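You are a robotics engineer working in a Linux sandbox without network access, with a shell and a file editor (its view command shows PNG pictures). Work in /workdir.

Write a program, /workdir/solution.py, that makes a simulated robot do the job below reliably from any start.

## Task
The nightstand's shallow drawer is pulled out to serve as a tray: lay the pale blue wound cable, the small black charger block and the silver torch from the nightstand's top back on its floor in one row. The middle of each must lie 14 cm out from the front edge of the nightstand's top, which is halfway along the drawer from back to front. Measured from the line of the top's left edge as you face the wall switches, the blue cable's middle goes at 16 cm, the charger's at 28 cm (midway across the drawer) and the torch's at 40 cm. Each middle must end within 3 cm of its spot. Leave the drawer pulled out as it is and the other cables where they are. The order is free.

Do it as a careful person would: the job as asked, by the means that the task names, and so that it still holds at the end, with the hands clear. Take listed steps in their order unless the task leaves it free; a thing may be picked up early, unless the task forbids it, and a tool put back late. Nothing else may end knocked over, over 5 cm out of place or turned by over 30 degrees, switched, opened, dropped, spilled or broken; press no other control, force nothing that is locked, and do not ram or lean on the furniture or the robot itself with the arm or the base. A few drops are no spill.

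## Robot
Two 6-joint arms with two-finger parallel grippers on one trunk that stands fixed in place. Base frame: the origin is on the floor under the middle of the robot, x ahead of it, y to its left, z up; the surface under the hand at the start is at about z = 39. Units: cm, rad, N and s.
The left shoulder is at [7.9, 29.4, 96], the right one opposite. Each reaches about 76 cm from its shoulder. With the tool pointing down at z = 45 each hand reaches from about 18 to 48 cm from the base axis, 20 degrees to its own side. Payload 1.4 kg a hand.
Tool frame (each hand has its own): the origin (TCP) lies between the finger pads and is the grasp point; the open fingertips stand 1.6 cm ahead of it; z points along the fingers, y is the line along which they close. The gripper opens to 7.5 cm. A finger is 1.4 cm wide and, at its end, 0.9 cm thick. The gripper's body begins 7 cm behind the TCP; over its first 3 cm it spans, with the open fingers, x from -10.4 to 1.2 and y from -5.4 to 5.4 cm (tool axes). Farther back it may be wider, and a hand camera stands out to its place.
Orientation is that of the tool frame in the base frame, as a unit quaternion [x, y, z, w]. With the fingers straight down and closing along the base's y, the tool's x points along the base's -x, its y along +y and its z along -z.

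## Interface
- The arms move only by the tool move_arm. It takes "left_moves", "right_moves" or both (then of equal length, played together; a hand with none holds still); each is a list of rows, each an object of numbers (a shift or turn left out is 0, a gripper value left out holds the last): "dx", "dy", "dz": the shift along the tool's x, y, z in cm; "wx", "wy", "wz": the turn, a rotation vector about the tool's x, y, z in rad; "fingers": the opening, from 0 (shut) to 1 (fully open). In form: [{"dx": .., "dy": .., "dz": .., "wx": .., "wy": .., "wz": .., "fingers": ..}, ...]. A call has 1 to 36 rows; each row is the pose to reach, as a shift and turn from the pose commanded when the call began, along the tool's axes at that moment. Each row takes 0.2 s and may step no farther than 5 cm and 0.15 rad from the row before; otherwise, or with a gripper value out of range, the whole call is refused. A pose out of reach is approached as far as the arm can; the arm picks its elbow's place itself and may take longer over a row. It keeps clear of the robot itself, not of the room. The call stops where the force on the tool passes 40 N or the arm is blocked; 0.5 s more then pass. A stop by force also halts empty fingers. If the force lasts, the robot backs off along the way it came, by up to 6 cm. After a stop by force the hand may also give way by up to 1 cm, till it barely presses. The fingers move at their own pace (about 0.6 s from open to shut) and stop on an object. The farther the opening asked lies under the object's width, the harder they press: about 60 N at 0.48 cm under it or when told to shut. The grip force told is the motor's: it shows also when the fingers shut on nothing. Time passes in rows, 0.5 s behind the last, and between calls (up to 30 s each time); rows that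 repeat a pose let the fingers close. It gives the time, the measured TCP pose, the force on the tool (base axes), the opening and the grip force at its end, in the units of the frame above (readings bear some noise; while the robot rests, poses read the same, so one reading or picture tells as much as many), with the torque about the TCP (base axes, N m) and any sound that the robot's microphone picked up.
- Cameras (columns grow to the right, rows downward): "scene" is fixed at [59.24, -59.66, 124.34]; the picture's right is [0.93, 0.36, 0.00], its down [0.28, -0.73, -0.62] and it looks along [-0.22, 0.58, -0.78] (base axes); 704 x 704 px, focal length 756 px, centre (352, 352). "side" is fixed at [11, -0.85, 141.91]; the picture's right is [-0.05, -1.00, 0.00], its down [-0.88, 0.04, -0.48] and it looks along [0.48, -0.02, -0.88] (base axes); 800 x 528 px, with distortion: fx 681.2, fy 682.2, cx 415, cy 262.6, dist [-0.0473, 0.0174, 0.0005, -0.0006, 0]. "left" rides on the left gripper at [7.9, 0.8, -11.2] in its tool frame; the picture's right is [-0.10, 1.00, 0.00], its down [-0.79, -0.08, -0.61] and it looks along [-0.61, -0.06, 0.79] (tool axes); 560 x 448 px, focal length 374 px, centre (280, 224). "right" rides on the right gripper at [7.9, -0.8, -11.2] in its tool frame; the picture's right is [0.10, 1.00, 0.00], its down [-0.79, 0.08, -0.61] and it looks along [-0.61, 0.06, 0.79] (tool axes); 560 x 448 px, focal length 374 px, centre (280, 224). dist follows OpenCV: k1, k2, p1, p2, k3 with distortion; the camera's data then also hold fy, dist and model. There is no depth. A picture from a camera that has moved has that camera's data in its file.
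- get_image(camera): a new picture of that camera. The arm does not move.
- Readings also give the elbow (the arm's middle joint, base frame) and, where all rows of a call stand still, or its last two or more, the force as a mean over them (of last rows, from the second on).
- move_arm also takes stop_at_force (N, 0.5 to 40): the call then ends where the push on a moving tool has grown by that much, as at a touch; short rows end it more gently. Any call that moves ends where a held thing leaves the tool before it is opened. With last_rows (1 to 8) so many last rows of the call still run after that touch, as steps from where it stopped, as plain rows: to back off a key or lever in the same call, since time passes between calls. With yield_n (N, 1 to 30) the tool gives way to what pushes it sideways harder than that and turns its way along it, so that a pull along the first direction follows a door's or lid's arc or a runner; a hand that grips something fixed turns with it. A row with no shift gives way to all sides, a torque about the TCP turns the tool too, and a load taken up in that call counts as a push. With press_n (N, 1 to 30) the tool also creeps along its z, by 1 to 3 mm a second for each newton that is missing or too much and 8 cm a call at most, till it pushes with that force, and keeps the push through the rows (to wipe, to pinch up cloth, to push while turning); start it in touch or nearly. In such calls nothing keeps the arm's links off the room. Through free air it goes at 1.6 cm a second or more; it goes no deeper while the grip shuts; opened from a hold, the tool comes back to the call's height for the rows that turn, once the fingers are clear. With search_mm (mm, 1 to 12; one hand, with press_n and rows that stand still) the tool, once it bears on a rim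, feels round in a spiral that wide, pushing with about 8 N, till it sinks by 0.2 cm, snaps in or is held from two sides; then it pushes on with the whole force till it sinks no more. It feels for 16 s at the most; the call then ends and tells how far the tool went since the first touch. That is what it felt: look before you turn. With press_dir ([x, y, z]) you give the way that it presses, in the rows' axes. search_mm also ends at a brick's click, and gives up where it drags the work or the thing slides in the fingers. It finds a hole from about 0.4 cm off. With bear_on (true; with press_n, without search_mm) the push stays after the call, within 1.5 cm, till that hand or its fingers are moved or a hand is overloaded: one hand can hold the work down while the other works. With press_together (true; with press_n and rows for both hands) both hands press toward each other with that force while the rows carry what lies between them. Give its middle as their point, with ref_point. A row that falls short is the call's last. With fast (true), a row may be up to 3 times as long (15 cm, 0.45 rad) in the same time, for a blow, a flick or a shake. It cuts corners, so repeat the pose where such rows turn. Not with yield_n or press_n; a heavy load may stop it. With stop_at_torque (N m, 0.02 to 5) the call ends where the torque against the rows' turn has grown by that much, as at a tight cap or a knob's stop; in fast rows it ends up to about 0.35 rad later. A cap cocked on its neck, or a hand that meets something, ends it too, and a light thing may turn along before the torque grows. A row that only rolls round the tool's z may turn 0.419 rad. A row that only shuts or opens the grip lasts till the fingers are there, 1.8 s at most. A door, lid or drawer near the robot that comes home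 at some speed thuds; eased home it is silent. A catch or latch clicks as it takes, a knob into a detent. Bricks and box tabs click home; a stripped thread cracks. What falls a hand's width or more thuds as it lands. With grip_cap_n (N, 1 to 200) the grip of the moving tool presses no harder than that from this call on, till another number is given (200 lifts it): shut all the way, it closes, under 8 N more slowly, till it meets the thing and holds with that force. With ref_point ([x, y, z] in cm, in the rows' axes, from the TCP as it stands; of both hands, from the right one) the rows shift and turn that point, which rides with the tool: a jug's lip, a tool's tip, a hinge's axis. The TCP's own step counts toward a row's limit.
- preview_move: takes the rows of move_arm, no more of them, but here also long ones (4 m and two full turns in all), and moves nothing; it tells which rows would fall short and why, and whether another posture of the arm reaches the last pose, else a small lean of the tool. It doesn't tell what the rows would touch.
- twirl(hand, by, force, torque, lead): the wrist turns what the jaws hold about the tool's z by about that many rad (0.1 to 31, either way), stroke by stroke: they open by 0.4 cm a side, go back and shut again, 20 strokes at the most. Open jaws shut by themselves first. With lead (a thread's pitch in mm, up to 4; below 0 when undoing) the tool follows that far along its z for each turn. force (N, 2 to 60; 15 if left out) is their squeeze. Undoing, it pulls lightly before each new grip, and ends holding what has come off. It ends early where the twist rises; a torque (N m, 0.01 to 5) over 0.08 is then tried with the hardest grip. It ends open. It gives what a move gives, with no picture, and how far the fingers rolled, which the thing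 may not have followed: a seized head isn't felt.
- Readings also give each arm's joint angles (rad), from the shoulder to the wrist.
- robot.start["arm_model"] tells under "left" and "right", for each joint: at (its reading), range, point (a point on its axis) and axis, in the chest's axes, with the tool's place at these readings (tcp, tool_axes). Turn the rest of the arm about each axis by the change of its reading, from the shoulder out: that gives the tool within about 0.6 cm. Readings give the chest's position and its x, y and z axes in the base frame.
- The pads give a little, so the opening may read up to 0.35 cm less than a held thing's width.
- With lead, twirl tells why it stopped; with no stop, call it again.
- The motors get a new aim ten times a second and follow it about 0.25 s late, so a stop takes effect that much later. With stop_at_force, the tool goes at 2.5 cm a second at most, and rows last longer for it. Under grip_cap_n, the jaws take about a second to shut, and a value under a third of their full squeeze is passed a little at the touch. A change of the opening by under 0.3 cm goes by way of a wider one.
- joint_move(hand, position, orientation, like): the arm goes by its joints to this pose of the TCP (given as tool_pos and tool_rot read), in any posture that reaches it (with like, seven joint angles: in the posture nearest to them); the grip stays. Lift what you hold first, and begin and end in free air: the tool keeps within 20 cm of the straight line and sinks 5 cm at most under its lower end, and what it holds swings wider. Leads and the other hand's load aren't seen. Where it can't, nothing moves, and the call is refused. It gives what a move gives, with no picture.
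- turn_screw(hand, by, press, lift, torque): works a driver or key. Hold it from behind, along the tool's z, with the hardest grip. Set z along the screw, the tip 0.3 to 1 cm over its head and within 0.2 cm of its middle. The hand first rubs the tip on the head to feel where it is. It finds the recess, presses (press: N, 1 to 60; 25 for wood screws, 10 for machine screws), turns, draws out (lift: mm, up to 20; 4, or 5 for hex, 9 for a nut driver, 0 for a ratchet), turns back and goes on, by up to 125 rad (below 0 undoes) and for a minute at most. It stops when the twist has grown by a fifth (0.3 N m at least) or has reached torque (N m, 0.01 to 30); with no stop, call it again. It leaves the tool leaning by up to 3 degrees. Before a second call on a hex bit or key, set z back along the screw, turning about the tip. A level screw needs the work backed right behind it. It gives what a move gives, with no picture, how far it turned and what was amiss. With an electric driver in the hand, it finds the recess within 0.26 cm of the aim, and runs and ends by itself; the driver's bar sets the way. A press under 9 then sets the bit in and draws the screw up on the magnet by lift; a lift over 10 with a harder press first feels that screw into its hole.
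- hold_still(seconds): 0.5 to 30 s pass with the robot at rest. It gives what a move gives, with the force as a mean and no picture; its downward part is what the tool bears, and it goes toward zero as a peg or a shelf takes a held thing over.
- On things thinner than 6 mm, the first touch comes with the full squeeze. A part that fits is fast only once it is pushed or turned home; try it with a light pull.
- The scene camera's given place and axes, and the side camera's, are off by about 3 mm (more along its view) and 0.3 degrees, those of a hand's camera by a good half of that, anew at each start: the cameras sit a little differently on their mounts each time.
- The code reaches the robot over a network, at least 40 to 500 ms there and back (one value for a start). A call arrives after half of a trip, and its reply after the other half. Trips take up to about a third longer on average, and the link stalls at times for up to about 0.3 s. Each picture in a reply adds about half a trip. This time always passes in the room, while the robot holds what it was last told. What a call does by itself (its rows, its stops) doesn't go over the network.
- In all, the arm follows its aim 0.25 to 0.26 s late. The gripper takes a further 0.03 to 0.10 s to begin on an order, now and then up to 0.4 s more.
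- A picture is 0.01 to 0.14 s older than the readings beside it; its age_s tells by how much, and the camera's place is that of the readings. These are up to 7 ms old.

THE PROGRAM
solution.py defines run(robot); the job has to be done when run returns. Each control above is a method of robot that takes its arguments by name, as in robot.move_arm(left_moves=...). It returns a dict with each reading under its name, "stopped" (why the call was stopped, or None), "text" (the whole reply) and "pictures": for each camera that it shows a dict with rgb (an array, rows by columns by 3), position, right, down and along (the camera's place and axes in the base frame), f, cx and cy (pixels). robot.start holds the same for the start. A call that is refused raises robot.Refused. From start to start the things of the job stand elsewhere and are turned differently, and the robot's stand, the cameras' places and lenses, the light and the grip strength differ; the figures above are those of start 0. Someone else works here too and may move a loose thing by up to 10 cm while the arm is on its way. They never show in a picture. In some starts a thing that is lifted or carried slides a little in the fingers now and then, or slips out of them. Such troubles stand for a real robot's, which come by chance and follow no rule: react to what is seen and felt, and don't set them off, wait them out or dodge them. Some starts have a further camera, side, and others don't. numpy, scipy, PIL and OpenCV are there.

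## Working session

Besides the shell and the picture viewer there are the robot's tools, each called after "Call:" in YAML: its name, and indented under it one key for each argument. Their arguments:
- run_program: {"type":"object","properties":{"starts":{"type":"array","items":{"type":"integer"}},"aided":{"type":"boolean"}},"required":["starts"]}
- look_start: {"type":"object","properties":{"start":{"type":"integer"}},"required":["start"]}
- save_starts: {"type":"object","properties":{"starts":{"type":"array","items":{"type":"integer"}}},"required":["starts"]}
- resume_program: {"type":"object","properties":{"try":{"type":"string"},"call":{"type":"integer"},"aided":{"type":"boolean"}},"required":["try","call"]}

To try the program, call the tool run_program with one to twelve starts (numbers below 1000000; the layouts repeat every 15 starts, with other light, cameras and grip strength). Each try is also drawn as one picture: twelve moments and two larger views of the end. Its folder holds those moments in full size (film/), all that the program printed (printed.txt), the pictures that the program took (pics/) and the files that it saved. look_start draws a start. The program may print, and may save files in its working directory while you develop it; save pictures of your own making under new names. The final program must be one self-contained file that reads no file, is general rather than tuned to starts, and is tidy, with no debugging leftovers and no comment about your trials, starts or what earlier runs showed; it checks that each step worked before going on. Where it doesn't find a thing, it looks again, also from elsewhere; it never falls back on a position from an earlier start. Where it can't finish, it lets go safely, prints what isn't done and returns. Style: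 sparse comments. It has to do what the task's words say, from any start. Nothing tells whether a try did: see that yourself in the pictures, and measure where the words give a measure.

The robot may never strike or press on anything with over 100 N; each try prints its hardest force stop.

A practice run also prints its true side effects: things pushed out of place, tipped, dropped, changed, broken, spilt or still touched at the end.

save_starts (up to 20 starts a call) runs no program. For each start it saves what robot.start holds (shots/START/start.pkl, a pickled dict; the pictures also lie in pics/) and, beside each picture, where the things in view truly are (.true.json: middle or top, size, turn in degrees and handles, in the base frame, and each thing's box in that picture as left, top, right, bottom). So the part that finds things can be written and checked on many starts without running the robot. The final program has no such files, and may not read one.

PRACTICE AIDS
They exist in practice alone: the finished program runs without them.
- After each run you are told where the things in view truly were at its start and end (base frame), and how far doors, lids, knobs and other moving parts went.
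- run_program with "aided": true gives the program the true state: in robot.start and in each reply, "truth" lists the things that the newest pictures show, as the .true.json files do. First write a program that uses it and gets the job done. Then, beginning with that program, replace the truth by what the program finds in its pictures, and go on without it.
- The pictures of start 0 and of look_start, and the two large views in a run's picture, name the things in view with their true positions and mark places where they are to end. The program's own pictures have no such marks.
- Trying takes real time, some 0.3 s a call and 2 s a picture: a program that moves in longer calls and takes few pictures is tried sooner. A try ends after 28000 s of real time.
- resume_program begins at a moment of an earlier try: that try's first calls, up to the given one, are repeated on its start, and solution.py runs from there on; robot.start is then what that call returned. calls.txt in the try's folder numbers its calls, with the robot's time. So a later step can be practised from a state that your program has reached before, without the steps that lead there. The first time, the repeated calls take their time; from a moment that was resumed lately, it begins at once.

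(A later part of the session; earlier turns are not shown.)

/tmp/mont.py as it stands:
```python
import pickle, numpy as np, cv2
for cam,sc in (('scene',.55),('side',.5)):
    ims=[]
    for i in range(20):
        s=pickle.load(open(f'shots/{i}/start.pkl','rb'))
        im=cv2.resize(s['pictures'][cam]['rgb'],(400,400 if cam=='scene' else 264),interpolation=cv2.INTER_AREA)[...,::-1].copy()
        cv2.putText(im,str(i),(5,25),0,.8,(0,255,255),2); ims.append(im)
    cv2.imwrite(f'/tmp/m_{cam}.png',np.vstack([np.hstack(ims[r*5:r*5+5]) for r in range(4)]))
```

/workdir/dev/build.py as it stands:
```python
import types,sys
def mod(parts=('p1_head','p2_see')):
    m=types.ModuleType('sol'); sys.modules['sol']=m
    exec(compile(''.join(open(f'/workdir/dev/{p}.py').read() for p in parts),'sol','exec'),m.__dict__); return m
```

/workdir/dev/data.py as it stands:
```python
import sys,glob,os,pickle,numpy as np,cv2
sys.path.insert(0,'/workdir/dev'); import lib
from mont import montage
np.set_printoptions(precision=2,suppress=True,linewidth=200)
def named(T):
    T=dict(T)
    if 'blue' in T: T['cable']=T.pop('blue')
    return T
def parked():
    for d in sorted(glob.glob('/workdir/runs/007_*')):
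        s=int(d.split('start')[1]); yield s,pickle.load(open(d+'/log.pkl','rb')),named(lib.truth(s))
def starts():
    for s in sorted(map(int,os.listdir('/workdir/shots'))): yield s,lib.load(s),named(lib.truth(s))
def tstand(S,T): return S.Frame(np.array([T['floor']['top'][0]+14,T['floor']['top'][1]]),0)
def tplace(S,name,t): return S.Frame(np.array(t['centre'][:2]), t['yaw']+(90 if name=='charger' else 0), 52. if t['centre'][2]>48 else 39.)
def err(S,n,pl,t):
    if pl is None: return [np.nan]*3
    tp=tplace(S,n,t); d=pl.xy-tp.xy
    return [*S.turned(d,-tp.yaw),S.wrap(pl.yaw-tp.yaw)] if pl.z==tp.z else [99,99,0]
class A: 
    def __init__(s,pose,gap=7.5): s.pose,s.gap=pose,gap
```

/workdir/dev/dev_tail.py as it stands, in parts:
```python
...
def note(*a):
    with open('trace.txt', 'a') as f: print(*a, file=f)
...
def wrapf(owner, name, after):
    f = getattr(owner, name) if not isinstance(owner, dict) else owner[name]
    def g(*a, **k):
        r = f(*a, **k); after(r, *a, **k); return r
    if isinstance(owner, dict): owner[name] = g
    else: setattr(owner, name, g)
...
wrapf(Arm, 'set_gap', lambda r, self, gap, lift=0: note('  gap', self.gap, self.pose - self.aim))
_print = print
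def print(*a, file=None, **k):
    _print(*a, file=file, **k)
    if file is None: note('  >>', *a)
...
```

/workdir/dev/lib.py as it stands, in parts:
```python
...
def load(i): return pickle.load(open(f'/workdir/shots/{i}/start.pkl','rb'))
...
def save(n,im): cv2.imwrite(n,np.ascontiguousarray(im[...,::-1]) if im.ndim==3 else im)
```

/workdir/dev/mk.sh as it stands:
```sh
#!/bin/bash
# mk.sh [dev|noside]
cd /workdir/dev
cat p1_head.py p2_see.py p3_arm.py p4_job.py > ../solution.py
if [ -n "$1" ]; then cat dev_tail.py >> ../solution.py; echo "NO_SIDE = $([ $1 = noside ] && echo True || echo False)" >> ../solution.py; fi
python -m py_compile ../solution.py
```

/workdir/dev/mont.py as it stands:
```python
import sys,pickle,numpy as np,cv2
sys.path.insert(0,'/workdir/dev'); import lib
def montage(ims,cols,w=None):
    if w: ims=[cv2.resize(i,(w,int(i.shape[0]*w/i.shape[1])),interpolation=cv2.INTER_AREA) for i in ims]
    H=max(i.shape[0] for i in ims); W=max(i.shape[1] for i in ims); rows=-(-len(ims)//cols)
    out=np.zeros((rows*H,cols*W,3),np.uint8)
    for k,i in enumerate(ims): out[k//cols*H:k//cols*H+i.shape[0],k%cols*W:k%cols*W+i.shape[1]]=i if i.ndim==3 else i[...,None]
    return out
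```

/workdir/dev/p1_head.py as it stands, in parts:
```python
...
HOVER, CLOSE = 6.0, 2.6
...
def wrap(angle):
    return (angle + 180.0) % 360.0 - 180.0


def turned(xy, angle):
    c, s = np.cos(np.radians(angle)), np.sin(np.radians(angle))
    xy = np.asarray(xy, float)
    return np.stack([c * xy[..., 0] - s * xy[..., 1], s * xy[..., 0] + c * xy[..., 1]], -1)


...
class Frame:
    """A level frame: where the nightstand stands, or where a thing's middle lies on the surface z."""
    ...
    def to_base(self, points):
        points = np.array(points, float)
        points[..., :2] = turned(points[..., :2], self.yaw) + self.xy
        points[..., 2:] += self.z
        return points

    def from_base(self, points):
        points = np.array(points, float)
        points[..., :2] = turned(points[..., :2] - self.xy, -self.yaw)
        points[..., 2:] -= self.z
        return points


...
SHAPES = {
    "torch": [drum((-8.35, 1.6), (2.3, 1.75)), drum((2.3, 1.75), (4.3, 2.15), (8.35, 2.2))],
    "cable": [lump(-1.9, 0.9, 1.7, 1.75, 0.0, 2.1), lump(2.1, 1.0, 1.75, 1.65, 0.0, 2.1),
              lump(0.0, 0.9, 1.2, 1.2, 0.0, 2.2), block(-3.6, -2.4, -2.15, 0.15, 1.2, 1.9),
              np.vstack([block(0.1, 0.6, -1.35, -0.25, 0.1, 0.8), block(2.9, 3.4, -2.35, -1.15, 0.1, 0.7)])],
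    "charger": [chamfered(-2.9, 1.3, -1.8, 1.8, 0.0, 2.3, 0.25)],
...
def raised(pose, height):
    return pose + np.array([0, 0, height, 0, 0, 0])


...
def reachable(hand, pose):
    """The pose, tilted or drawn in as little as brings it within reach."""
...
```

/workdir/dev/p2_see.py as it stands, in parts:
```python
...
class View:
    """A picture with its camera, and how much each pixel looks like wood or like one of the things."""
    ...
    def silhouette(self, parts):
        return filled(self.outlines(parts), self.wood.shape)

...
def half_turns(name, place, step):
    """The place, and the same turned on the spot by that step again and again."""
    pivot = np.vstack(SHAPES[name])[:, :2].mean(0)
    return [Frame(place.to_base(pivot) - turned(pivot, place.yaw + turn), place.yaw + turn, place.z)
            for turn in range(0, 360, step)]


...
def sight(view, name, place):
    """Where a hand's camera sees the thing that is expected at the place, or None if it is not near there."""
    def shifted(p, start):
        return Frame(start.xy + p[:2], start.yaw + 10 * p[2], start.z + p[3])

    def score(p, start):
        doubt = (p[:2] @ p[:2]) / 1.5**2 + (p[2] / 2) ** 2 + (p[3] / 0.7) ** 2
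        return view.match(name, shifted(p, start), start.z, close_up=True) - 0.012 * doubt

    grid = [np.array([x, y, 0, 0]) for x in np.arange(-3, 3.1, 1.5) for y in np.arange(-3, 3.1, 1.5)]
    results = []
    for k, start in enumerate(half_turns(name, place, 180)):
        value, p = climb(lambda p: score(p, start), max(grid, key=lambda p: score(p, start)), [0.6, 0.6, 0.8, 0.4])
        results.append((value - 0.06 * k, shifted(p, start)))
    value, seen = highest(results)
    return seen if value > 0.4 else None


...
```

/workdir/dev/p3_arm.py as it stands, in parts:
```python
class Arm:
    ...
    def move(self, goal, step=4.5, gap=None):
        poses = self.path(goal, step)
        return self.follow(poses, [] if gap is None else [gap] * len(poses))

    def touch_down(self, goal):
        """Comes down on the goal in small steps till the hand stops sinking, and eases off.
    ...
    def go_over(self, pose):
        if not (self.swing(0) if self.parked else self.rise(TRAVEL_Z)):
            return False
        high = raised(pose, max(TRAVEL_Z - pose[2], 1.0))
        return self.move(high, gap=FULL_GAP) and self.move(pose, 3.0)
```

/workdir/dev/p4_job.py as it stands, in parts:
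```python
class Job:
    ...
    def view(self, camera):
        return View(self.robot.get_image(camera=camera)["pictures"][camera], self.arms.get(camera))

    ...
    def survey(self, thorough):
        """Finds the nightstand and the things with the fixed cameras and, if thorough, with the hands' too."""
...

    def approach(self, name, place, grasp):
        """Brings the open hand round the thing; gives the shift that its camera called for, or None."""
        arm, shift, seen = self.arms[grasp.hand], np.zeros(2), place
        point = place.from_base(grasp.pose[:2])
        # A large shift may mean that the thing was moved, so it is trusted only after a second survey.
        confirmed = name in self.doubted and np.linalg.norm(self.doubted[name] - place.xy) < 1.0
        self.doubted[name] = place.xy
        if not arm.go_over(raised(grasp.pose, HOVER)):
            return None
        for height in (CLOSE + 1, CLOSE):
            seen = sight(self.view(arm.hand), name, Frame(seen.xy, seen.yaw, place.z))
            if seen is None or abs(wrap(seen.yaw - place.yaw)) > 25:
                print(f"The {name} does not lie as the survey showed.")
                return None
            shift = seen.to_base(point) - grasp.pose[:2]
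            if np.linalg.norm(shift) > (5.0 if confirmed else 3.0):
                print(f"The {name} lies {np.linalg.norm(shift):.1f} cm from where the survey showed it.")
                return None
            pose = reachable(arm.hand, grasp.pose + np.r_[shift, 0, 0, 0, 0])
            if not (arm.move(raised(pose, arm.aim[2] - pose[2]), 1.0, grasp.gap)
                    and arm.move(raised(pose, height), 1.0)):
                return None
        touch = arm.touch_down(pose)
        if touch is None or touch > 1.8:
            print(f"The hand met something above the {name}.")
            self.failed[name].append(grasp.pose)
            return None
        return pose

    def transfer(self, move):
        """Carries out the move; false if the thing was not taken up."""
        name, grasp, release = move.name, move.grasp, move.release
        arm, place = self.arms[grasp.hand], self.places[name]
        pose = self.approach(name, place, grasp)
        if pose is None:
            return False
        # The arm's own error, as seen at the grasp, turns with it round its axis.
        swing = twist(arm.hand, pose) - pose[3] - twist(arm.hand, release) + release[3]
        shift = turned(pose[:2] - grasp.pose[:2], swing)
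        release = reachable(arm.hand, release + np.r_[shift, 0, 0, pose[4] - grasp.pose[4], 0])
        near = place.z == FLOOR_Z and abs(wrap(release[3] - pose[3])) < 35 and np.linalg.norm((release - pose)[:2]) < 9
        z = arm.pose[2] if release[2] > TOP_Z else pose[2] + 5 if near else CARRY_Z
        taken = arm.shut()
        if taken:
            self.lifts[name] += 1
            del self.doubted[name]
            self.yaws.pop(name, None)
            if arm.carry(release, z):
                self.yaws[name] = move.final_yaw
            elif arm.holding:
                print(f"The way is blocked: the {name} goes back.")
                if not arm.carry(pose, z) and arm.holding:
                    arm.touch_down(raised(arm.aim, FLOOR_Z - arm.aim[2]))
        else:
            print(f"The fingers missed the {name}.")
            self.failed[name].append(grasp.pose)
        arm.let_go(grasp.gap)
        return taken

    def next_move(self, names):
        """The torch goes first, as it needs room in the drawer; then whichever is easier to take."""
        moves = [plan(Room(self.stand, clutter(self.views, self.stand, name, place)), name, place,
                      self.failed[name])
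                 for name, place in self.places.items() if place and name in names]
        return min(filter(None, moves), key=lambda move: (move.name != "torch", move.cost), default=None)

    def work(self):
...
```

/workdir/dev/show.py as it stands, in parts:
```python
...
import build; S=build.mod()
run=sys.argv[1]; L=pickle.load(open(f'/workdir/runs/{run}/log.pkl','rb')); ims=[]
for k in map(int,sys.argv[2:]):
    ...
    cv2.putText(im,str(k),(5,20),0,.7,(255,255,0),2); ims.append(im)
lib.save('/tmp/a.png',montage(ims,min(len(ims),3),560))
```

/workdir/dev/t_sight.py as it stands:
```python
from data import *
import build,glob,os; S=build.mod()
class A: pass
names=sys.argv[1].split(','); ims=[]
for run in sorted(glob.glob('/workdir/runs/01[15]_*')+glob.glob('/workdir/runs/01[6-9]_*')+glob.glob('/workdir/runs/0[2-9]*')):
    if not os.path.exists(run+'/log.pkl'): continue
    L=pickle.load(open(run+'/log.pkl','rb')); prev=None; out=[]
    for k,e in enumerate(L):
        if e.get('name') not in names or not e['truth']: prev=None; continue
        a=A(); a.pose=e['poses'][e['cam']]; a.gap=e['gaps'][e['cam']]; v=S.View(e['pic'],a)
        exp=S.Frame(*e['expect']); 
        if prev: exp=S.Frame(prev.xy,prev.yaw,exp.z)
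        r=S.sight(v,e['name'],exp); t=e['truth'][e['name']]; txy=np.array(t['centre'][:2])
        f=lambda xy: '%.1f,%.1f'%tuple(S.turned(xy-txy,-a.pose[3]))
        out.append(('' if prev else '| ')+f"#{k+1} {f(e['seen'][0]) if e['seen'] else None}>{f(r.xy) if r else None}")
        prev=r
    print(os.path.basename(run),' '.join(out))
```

```bash
cd /workdir/dev; cat > show2.py <<'EOF'
from data import *
import build; S=build.mod()
class A: pass
ims=[]
for spec in sys.argv[1:]:
    run,k=spec.split(':'); k=int(k); e=pickle.load(open(f'/workdir/runs/{run}/log.pkl','rb'))[k-1]
    a=A(); a.pose=e['poses'][e['cam']]; a.gap=e['gaps'][e['cam']]; v=S.View(e['pic'],a)
    im=lib.gam(e['pic']['rgb'],.7).copy(); lk=np.dstack([v.looks[e['name']]*200*v.free+40*(1-v.free)]*3).astype(np.uint8)
    pl=S.sight(v,e['name'],S.Frame(*e['expect']))
    for I in (im,lk):
        if pl:
            cs,_=cv2.findContours(v.silhouette([pl.to_base(p) for p in S.SHAPES[e['name']]]),cv2.RETR_LIST,cv2.CHAIN_APPROX_NONE); cv2.drawContours(I,cs,-1,(0,255,0),1)
    cv2.putText(im,spec[-10:],(155,400),0,.7,(255,255,0),2); ims.append(np.vstack([im[:,150:450],lk[:,150:450]]))
lib.save('/tmp/a.png',np.hstack(ims))
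EOF
python show2.py 015_start26:6 015_start27:8 015_start44:8 015_start25:4 015_start25:8 011_start4:11
```

```text
(no output)
```

View /tmp/a.png

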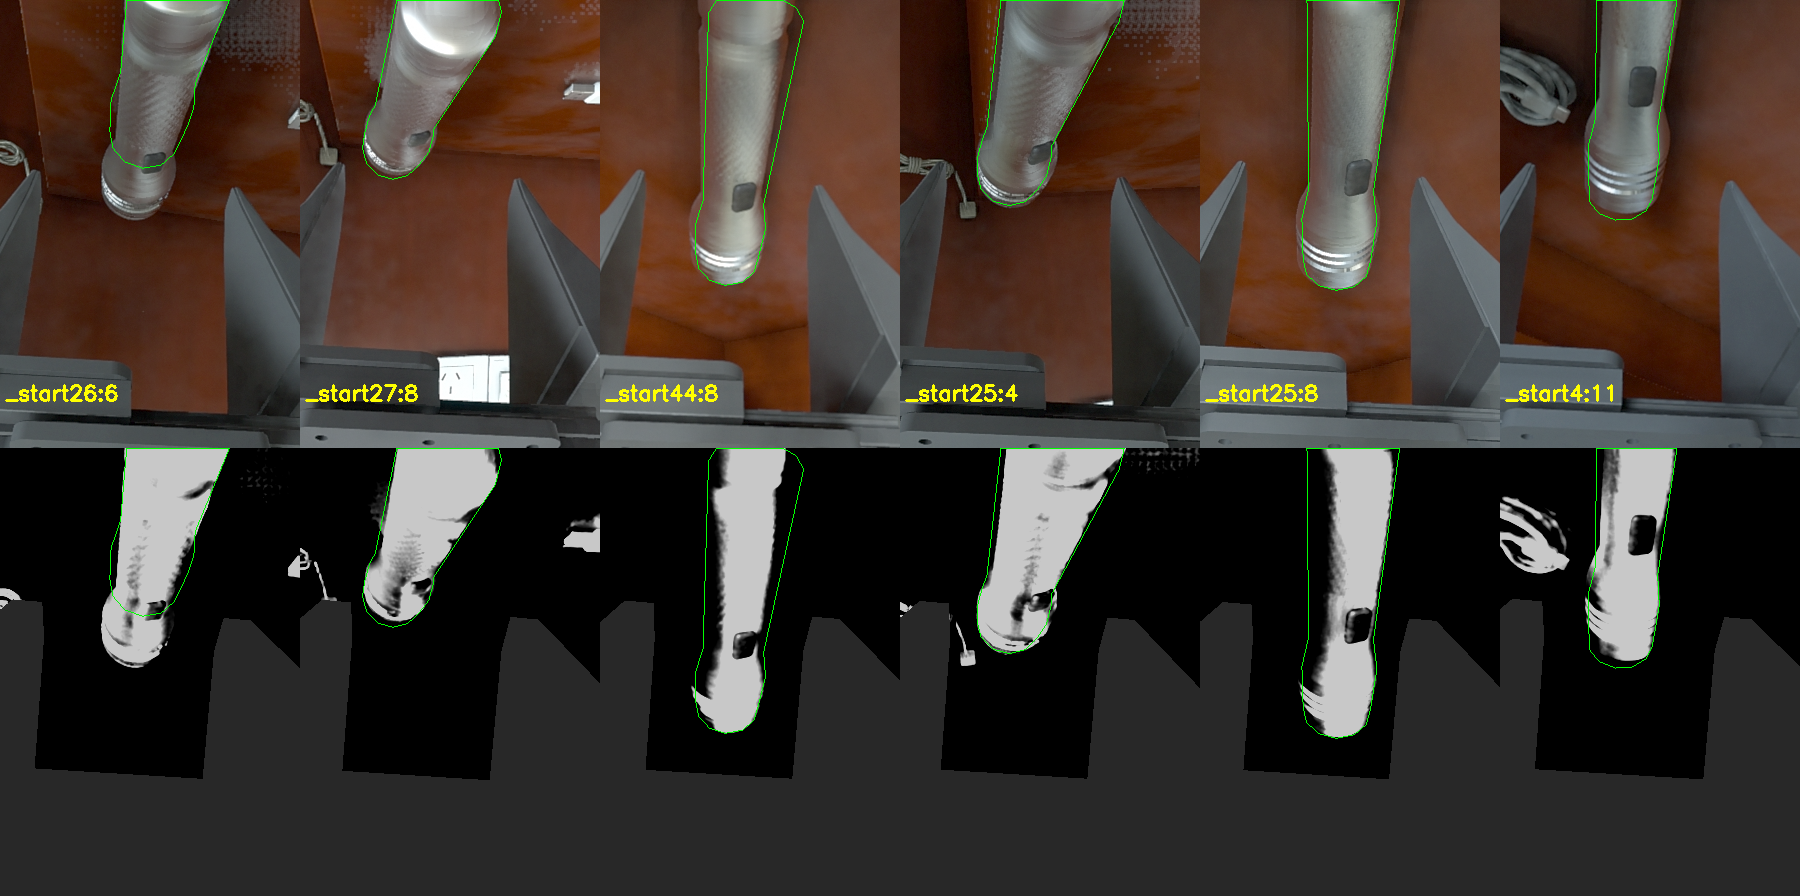

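```bash
cd /workdir/dev; cat > sub.py <<'EOF'
def sub(f, a, b):
    s=open(f).read(); assert s.count(a)==1, (f, a, s.count(a)); open(f,'w').write(s.replace(a,b))
EOF
python - <<'EOF'
from sub import sub
sub('p2_see.py',"enumerate(half_turns(name, place, 180)):",'enumerate(half_turns(name, place, 360 if name == "torch" else 180)):')
f='p4_job.py'
s=open(f).read()
a=s.index('    def approach'); b=s.index('    def transfer')
s=s[:a]+'''    def approach(self, name, place, grasp, leeway):
        """Brings the open hand round the thing by its camera; gives the pose that it came down on, or None."""
        arm, seen = self.arms[grasp.hand], place
        point = place.from_base(grasp.pose[:2])
        trust = (0.5, 1.0) if name == "torch" else (1.0, 1.0)  # seen end on, the torch's length tells little
        if not arm.go_over(raised(grasp.pose, HOVER)):
            return None
        for height in (CLOSE + 1, CLOSE):
            seen = sight(self.view(arm.hand), name, Frame(seen.xy, seen.yaw, place.z))
            offset = seen and trust * (place.from_base(seen.to_base(point)) - point)
            if seen is None or np.linalg.norm(offset) > leeway or abs(wrap(seen.yaw - place.yaw)) > 25:
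                print(f"The {name} does not lie as the survey showed.")
                return None
            pose = reachable(arm.hand, grasp.pose + np.r_[turned(offset, place.yaw), 0, 0, 0, 0])
            if not (arm.move(raised(pose, arm.aim[2] - pose[2]), 1.0, grasp.gap)
                    and arm.move(raised(pose, height), 1.0)):
                return None
        touch = arm.touch_down(pose)
        if touch is None or touch > 1.8:
            print(f"The hand met something above the {name}.")
            self.failed[name].append(grasp.pose)
            return None
        return pose

'''+s[b:]
open(f,'w').write(s)
sub(f,'''        pose = self.approach(name, place, grasp)
        if pose is None:
            return False
''','''        # A large offset may mean that the thing was moved, so it is followed only after a second survey.
        confirmed = name in self.doubted and np.linalg.norm(self.doubted[name] - place.xy) < 1.0
        self.doubted[name] = place.xy
        pose = self.approach(name, place, grasp, 5.0 if confirmed else 2.8)
        if pose is None:
            self.failed[name] += [grasp.pose] * int(confirmed)
            return False
''')
sub(f,'''        return min(filter(None, moves), key=lambda move: (move.name != "torch", move.cost), default=None)
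''','''        first = "torch" if len(self.failed["torch"]) < 3 else None
        return min(filter(None, moves), key=lambda move: (move.name != first, move.cost), default=None)
''')
sub('dev_tail.py',"_print = print","""def a_follow(r, self, poses, gaps):
    if self.gap < 4.6 and not len(gaps) and len(poses) > 3: note('   carry', round(self.gap, 2), 'z', round(self.pose[2]))
wrapf(Arm, 'follow', a_follow)
_print = print""")
EOF
./mk.sh dev; python t_sight.py torch | cut -c1-250
cat > tr.sh <<'EOF'
#!/bin/bash
sed 's/array//g; s/np.float64//g; s/ minf//g; s/  */ /g; s/\[ /[/g; s/ vs truth/ T/; s/[(),'"'"']//g; s/the commanded pose.*//; s/^\( gap [0-9.]*\).*/\1/; s/^\( touch [-0-9.]* \[[^ ]* [^ ]*\).*/\1]/' /workdir/runs/$1/trace.txt | awk '/^ (gap|touch|carry|#)/{printf "%s;", $0; next} {printf "\n%s", $0}' | cut -c1-420; echo
EOF
```

```text
011_start0 | #3 10.7,0.4>None | #6 0.0,0.1>0.0,0.1 #7 0.1,0.0>0.1,0.0
011_start1 | #3 0.1,-0.1>0.1,-0.1 #4 0.6,-0.0>0.5,-0.0 | #7 0.3,-0.0>0.3,-0.0 #8 0.6,-0.2>0.6,-0.2
011_start2 | #3 1.5,0.4>0.8,0.3 #4 1.5,0.3>1.0,0.3 | #7 1.4,0.4>1.4,0.4 #8 1.2,0.4>1.2,0.4 | #11 1.2,1.3>1.2,1.3 #12 1.1,1.4>1.1,1.4
011_start29 | #3 1.1,-0.1>0.4,-0.1 #4 1.0,-0.0>0.4,-0.0 | #7 1.2,0.3>1.2,0.3 #8 1.4,0.5>1.4,0.5 | #11 1.4,0.3>1.4,0.3 #12 1.7,0.5>1.7,0.5 | #19 1.2,0.3>1.2,0.3 #20 1.3,0.5>1.3,0.5 | #27 1.1,0.3>1.1,0.3 #28 1.4,0.5>1.4,0.5 | #35 1.1,0.3>1.1,0.3 #36 1.
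011_start4 | #3 1.7,1.0>0.3,0.9 #4 2.8,0.7>0.7,0.7 | #7 1.5,0.9>0.3,0.9 #8 1.9,0.7>0.8,0.7 | #11 4.1,0.9>3.7,0.8 #12 3.9,0.9>3.6,0.9 | #15 1.1,1.0>1.1,1.0 #16 1.2,0.9>1.2,0.9
011_start5 | #3 0.1,0.2>-0.5,0.2 #4 0.2,0.1>0.3,0.1 | #7 None>None | #16 1.5,3.0>1.5,3.0 | #23 1.7,3.2>1.7,3.2 #24 2.8,3.5>1.8,3.3 | #27 -0.0,0.1>-0.0,0.1 #28 0.4,-0.0>0.4,-0.0
015_start21 | #3 1.4,-0.3>0.4,-0.3 #4 1.5,-0.2>0.9,-0.2 | #7 0.4,-0.5>0.4,-0.5 #8 0.6,-0.3>0.6,-0.3
015_start24 | #3 -0.3,0.1>-0.9,0.1 #4 -0.4,0.3>-0.5,0.2 | #7 -0.0,-0.1>-0.0,-0.1 #8 0.5,0.0>0.5,0.0 | #15 -0.0,-0.1>-0.0,-0.1 #16 0.3,-0.2>0.3,-0.2
015_start25 | #3 1.5,0.2>1.1,0.1 #4 1.4,0.3>-0.2,0.1 | #7 1.7,0.3>1.7,0.3 #8 2.4,0.7>2.4,0.7
015_start26 | #3 None>None | #6 0.9,0.3>-2.6,0.4 #7 1.4,0.1>-1.3,0.3 | #10 1.6,1.6>1.6,1.6 #11 1.7,2.2>1.7,2.2 | #14 1.7,1.7>1.7,1.7 #15 1.9,2.1>1.9,2.1
015_start27 | #3 -4.0,-0.1>-4.0,-0.1 #4 0.4,-0.4>0.4,-0.4 | #7 1.2,0.2>-0.3,0.3 #8 0.8,0.3>-1.6,0.3 | #11 1.3,0.1>-0.5,0.2 #12 1.6,0.2>-0.1,0.2 | #15 0.1,0.1>0.1,0.1 #16 0.4,0.2>0.4,0.2
015_start44 | #3 1.0,-0.1>0.4,-0.1 #4 1.0,-0.1>0.3,-0.2 | #7 1.0,0.6>1.0,0.6 #8 2.9,0.7>2.9,0.7 | #11 1.6,0.3>1.6,0.3 #12 2.7,0.7>2.7,0.7 | #15 0.8,0.0>0.8,0.0 #16 1.5,-0.0>1.5,-0.0 | #19 3.0,-0.7>-0.3,-1.2 | #22 3.0,-0.8>-0.4,-1.2 #23 5.7,-0.7>1.4,-
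```

Call:
run_program:
  starts: [44,59,22,23,28,42]
  aided: true

```text
start 44: the program ran to its end; ended at 287 s after 189 calls; force stops 0; side effects: none; picture: runs/016_start44/film.png
truly, at the start (base frame, cm): charger middle [61.7, 7.0, 53.1], turned -90.0 degrees; nightstand drawer top [43.0, 0.0, 39.0], turned -90.0 degrees; torch middle [67.7, -22.6, 54.2], turned 0.0 degrees; wound cable middle [60.5, 15.8, 52.9], turned -83.0 degrees; wound cable middle [65.4, -7.1, 53.4], turned -139.0 degrees; small plug middle [66.8, 0.3, 52.3], turned 123.0 degrees; wound cable middle [51.8, -17.9, 40.1], turned -90.0 degrees; nightstand drawer middle [45.0, 0.0, 41.9], slid to 30.0 (shut 0.0, open 30.0); handset middle [41.4, -57.7, 60.6], turned -90.0 degrees
truly, at the end (base frame, cm): charger middle [43.4, 0.0, 40.1], turned -148.0 degrees; nightstand drawer top [43.1, 0.0, 39.0], turned -90.0 degrees; torch middle [44.2, -10.8, 41.1], turned 34.0 degrees; wound cable middle [44.1, 12.1, 39.9], turned 30.0 degrees; handset cord middle [17.2, -63.3, 55.9]; star key middle [37.3, -63.4, 58.5], slid to -0.0 (shut 0.0, open 0.2); zero key middle [37.3, -65.6, 58.5], slid to -0.0 (shut 0.0, open 0.2)
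truly, parts that move: nightstand drawer slides from 0 (shut) to 300 (open) mm: 300 at the start, 299.1 to 300 on the way, 299.1 at the end; star key slides from 0 (shut) to 2 (open) mm: -0 at the start, -0 to -0 on the way, -0 at the end; seven key slides from 0 (shut) to 2 (open) mm: -0 at the start, -0 to -0 on the way, -0 at the end; four key slides from 0 (shut) to 2 (open) mm: -0 at the start, -0 to -0 on the way, -0 at the end; one key slides from 0 (shut) to 2 (open) mm: -0 at the start, -0 to -0 on the way, -0 at the end; zero key slides from 0 (shut) to 2 (open) mm: -0 at the start, -0 to -0 on the way, -0 at the end; eight key slides from 0 (shut) to 2 (open) mm: -0 at the start, -0 to -0 on the way, -0 at the end; five key slides from 0 (shut) to 2 (open) mm: -0 at the start, -0 to -0 on the way, -0 at the end
The right arm was stopped: stopped in row 9 (right hand): the held thing left the tool; the commanded pose is now the measured one
Done: the torch lies 1.8 cm from its spot.
Done: the cable lies 1.3 cm from its spot.
Done: the charger lies 0.4 cm from its spot.

start 59: the program ran to its end; ended at 421 s after 250 calls; force stops 0; side effects: none; picture: runs/016_start59/film.png
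truly, at the start (base frame, cm): charger middle [61.7, 7.0, 53.1], turned -90.0 degrees; nightstand drawer top [43.0, 0.1, 39.0], turned -90.0 degrees; torch middle [67.7, -22.6, 54.2], turned 0.0 degrees; wound cable middle [60.5, 15.8, 52.9], turned -83.0 degrees; wound cable middle [65.4, -7.1, 53.4], turned -139.0 degrees; wound cable middle [51.8, -17.9, 40.1], turned -90.0 degrees; nightstand drawer middle [45.0, 0.1, 41.9], slid to 30.0 (shut 0.0, open 30.0); small plug middle [66.8, 0.4, 52.3], turned 123.0 degrees; wide plug middle [78.3, -13.2, 52.4], turned -171.0 degrees; handset middle [41.4, -57.7, 60.6], turned -90.0 degrees
truly, at the end (base frame, cm): charger middle [43.3, 0.1, 40.1], turned -143.0 degrees; nightstand drawer top [43.0, 0.1, 39.0], turned -90.0 degrees; torch middle [43.6, -11.7, 41.2], turned 36.0 degrees; wound cable middle [44.2, 12.0, 39.9], turned 27.0 degrees; handset cord middle [17.2, -63.3, 55.9]; star key middle [37.3, -63.4, 58.5], slid to -0.0 (shut 0.0, open 0.2); zero key middle [37.3, -65.6, 58.5], slid to -0.0 (shut 0.0, open 0.2)
truly, parts that move: nightstand drawer slides from 0 (shut) to 300 (open) mm: 300 at the start, 299.7 to 300 on the way, 299.8 at the end; star key slides from 0 (shut) to 2 (open) mm: -0 at the start, -0 to -0 on the way, -0 at the end; seven key slides from 0 (shut) to 2 (open) mm: -0 at the start, -0 to -0 on the way, -0 at the end; four key slides from 0 (shut) to 2 (open) mm: -0 at the start, -0 to -0 on the way, -0 at the end; one key slides from 0 (shut) to 2 (open) mm: -0 at the start, -0 to -0 on the way, -0 at the end; zero key slides from 0 (shut) to 2 (open) mm: -0 at the start, -0 to -0 on the way, -0 at the end; eight key slides from 0 (shut) to 2 (open) mm: -0 at the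 start, -0 to -0 on the way, -0 at the end
The charger does not lie as the survey showed.
Done: the torch lies 0.5 cm from its spot.
Done: the cable lies 1.2 cm from its spot.
Done: the charger lies 0.4 cm from its spot.

start 22: the program ran to its end; ended at 347 s after 218 calls; force stops 0; side effects: none; picture: runs/016_start22/film.png
truly, at the start (base frame, cm): charger middle [56.7, 7.0, 53.1], turned -90.0 degrees; nightstand drawer top [38.0, 0.1, 39.0], turned -90.0 degrees; torch middle [66.8, -22.0, 54.2], turned 0.0 degrees; wound cable middle [58.0, 15.2, 52.9], turned 128.0 degrees; wound cable middle [60.4, -7.1, 53.4], turned -139.0 degrees; small plug middle [61.8, 0.4, 52.3], turned 123.0 degrees; wound cable middle [46.8, -17.9, 40.1], turned -90.0 degrees; nightstand drawer middle [40.0, 0.1, 41.9], slid to 30.0 (shut 0.0, open 30.0); wide plug middle [73.3, -13.2, 52.4], turned -171.0 degrees; nightstand drawer ring middle [20.8, 0.1, 43.5], turned to 0.0 degrees (shut 0.0, open 100.0); handset middle [36.4, -57.7, 60.6], turned -90.0 degrees; telephone line middle [66.9, -47.9, 54.4]
truly, at the end (base frame, cm): charger middle [37.9, 0.7, 40.1], turned -141.0 degrees; nightstand drawer top [38.0, 0.1, 39.0], turned -90.0 degrees; torch middle [37.7, -11.1, 41.2], turned 33.0 degrees; wound cable middle [37.3, 12.1, 39.9], turned -122.0 degrees; handset cord middle [12.2, -63.3, 55.9]; star key middle [32.3, -63.4, 58.5], slid to -0.0 (shut 0.0, open 0.2); zero key middle [32.3, -65.6, 58.5], slid to -0.0 (shut 0.0, open 0.2); hash key middle [32.3, -67.8, 58.5], slid to -0.0 (shut 0.0, open 0.2); seven key middle [34.7, -63.4, 58.5], slid to -0.0 (shut 0.0, open 0.2); eight key middle [34.7, -65.6, 58.5], slid to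 -0.0 (shut 0.0, open 0.2); handset middle [36.4, -57.7, 60.6], turned -90.0 degrees; nine key middle [34.7, -67.8, 58.5], slid to -0.0 (shut 0.0, open 0.2); four key middle [37.1, -63.4, 58.5], slid to -0.0 (shut 0.0, open 0.2); five key middle [37.1, -65.6, 58.5], slid to -0.0 (shut 0.0, open 0.2)
truly, parts that move: nightstand drawer slides from 0 (shut) to 300 (open) mm: 300 at the start, 300 to 300 on the way, 300 at the end; nightstand drawer ring turns from 0 (shut) to 100 (open) degrees: 0 at the start, 0 to 0 on the way, 0 at the end; four key slides from 0 (shut) to 2 (open) mm: -0 at the start, -0 to -0 on the way, -0 at the end; one key slides from 0 (shut) to 2 (open) mm: -0 at the start, -0 to -0 on the way, -0 at the end; seven key slides from 0 (shut) to 2 (open) mm: -0 at the start, -0 to -0 on the way, -0 at the end; star key slides from 0 (shut) to 2 (open) mm: -0 at the start, -0 to -0 on the way, -0 at the end; five key slides from 0 (shut) to 2 (open) mm: -0 at the start, -0 to -0 on the way, -0 at the end; two key slides from 0 (shut) to 2 (open) mm: -0 at the start, -0 to -0 on the way, -0 at the end
The torch does not lie as the survey showed.
Done: the torch lies 0.5 cm from its spot.
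Done: the cable lies 0.9 cm from its spot.
Done: the charger lies 0.4 cm from its spot.

start 23: the program ran to its end; ended at 327 s after 195 calls; force stops 0; side effects: none; picture: runs/016_start23/film.png
truly, at the start (base frame, cm): charger middle [51.7, 12.0, 53.1], turned -90.0 degrees; nightstand drawer top [33.0, 5.1, 39.0], turned -90.0 degrees; torch middle [64.1, -16.0, 54.2], turned 0.0 degrees; wound cable middle [53.4, 22.2, 52.9], turned 125.0 degrees; wound cable middle [55.4, -2.1, 53.4], turned -139.0 degrees; small plug middle [56.8, 5.4, 52.3], turned 123.0 degrees; wound cable middle [41.8, -12.9, 40.1], turned -90.0 degrees; nightstand drawer middle [35.0, 5.1, 41.9], slid to 30.0 (shut 0.0, open 30.0); wide plug middle [68.3, -8.2, 52.4], turned -171.0 degrees
truly, at the end (base frame, cm): charger middle [32.7, 5.3, 40.1], turned -122.0 degrees; nightstand drawer top [33.0, 5.1, 39.0], turned -90.0 degrees; torch middle [33.8, -6.3, 41.2], turned 30.0 degrees; wound cable middle [33.5, 18.2, 39.9], turned 135.0 degrees; handset cord middle [7.2, -58.3, 55.9]; hash key middle [27.3, -62.8, 58.5], slid to -0.0 (shut 0.0, open 0.2); zero key middle [27.3, -60.6, 58.5], slid to -0.0 (shut 0.0, open 0.2); star key middle [27.3, -58.4, 58.5], slid to -0.0 (shut 0.0, open 0.2); nine key middle [29.7, -62.8, 58.5], slid to -0.0 (shut 0.0, open 0.2); eight key middle [29.7, -60.6, 58.5], slid to -0.0 (shut 0.0, open 0.2); seven key middle [29.7, -58.4, 58.5], slid to -0.0 (shut 0.0, open 0.2); handset middle [31.4, -52.7, 60.6], turned -90.0 degrees; six key middle [32.1, -62.8, 58.5], slid to -0.0 (shut 0.0, open 0.2); five key middle [32.1, -60.6, 58.5], slid to -0.0 (shut 0.0, open 0.2); four key middle [32.1, -58.4, 58.5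], slid to -0.0 (shut 0.0, open 0.2); telephone middle [31.5, -57.5, 57.1], turned -90.0 degrees
truly, parts that move: nightstand drawer slides from 0 (shut) to 300 (open) mm: 300 at the start, 300 to 300 on the way, 300 at the end; one key slides from 0 (shut) to 2 (open) mm: -0 at the start, -0 to -0 on the way, -0 at the end; four key slides from 0 (shut) to 2 (open) mm: -0 at the start, -0 to -0 on the way, -0 at the end; seven key slides from 0 (shut) to 2 (open) mm: -0 at the start, -0 to -0 on the way, -0 at the end; star key slides from 0 (shut) to 2 (open) mm: -0 at the start, -0 to -0 on the way, -0 at the end; two key slides from 0 (shut) to 2 (open) mm: -0 at the start, -0 to -0 on the way, -0 at the end; five key slides from 0 (shut) to 2 (open) mm: -0 at the start, -0 to -0 on the way, -0 at the end; eight key slides from 0 (shut) to 2 (open) mm: -0 at the start, -0 to -0 on the way, -0 at the end
The right arm was stopped: stopped in row 8 (right hand): the held thing left the tool; the commanded pose is now the measured one
Done: the torch lies 0.9 cm from its spot.
Done: the cable lies 1.1 cm from its spot.
Done: the charger lies 0.5 cm from its spot.

start 28: the program ran to its end; ended at 240 s after 165 calls; force stops 0; side effects: none; picture: runs/016_start28/film.png
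truly, at the start (base frame, cm): charger middle [56.7, 2.0, 53.1], turned -90.0 degrees; nightstand drawer top [38.0, -5.0, 39.0], turned -90.0 degrees; torch middle [69.0, -25.8, 54.2], turned 0.0 degrees; wound cable middle [55.1, 14.6, 52.9], turned -180.0 degrees; wound cable middle [60.4, -12.1, 53.4], turned -139.0 degrees; wound cable middle [46.8, -22.9, 40.1], turned -90.0 degrees; nightstand drawer middle [40.0, -5.0, 41.9], slid to 30.0 (shut 0.0, open 30.0); small plug middle [61.8, -4.7, 52.3], turned 123.0 degrees; handset middle [36.4, -62.7, 60.6], turned -90.0 degrees; wide plug middle [73.3, -18.2, 52.4], turned -171.0 degrees
truly, at the end (base frame, cm): charger middle [37.7, -4.6, 40.1], turned -150.0 degrees; nightstand drawer top [38.0, -5.0, 39.0], turned -90.0 degrees; torch middle [38.0, -15.6, 41.2], turned 20.0 degrees; wound cable middle [37.6, 7.4, 39.9], turned -131.0 degrees; handset cord middle [12.2, -68.3, 55.9]; handset middle [36.4, -62.7, 60.6], turned -90.0 degrees
truly, parts that move: nightstand drawer slides from 0 (shut) to 300 (open) mm: 300 at the start, 299.8 to 300 on the way, 299.8 at the end; night light switch turns from -4 (shut) to 4 (open) degrees: -4.5 at the start, -4.5 to -4.5 on the way, -4.5 at the end; window bed lamp switch turns from -4 (shut) to 4 (open) degrees: -4.5 at the start, -4.5 to -4.5 on the way, -4.5 at the end; wall bed lamp switch turns from -4 (shut) to 4 (open) degrees: -4.5 at the start, -4.5 to -4.5 on the way, -4.5 at the end
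Done: the torch lies 1.2 cm from its spot.
Done: the cable lies 0.4 cm from its spot.
Done: the charger lies 0.4 cm from its spot.

start 42: the program ran to its end; ended at 342 s after 234 calls; force stops 0; side effects: none; picture: runs/016_start42/film.png
truly, at the start (base frame, cm): charger middle [56.7, 12.0, 53.1], turned -90.0 degrees; nightstand drawer top [38.0, 5.1, 39.0], turned -90.0 degrees; torch middle [67.6, -17.1, 54.2], turned 0.0 degrees; wound cable middle [58.6, 22.3, 52.9], turned 85.0 degrees; wound cable middle [60.4, -2.1, 53.4], turned -139.0 degrees; small plug middle [61.8, 5.4, 52.3], turned 123.0 degrees; nightstand drawer middle [40.0, 5.1, 41.9], slid to 30.0 (shut 0.0, open 30.0); wound cable middle [46.8, -12.9, 40.1], turned -90.0 degrees; wide plug middle [73.3, -8.2, 52.4], turned -171.0 degrees
truly, at the end (base frame, cm): charger middle [37.9, 5.8, 40.1], turned -138.0 degrees; nightstand drawer top [38.0, 5.1, 39.0], turned -90.0 degrees; torch middle [37.9, -6.6, 41.2], turned 33.0 degrees; wound cable middle [38.7, 18.4, 39.9], turned 67.0 degrees; handset cord middle [12.2, -58.3, 55.9]
truly, parts that move: nightstand drawer slides from 0 (shut) to 300 (open) mm: 300 at the start, 299.7 to 300 on the way, 299.7 at the end; night light switch turns from -4 (shut) to 4 (open) degrees: -4.5 at the start, -4.5 to -4.5 on the way, -4.5 at the end; window bed lamp switch turns from -4 (shut) to 4 (open) degrees: -4.5 at the start, -4.5 to -4.5 on the way, -4.5 at the end; wall bed lamp switch turns from -4 (shut) to 4 (open) degrees: -4.5 at the start, -4.5 to -4.5 on the way, -4.5 at the end; please clean switch turns from -4 (shut) to 4 (open) degrees: -4.5 at the start, -4.5 to -4.5 on the way, -4.5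 at the end; hall light switch turns from -4 (shut) to 4 (open) degrees: 4.5 at the start, 4.5 to 4.5 on the way, 4.5 at the end; do not disturb switch turns from -4 (shut) to 4 (open) degrees: -4.5 at the start, -4.5 to -4.5 on the way, -4.5 at the end; room light switch turns from -4 (shut) to 4 (open) degrees: 4.5 at the start, 4.5 to 4.5 on the way, 4.5 at the end
The fingers missed the cable.
Done: the torch lies 0.5 cm from its spot.
Done: the cable lies 1.4 cm from its spot.
Done: the charger lies 0.7 cm from its spot.
```

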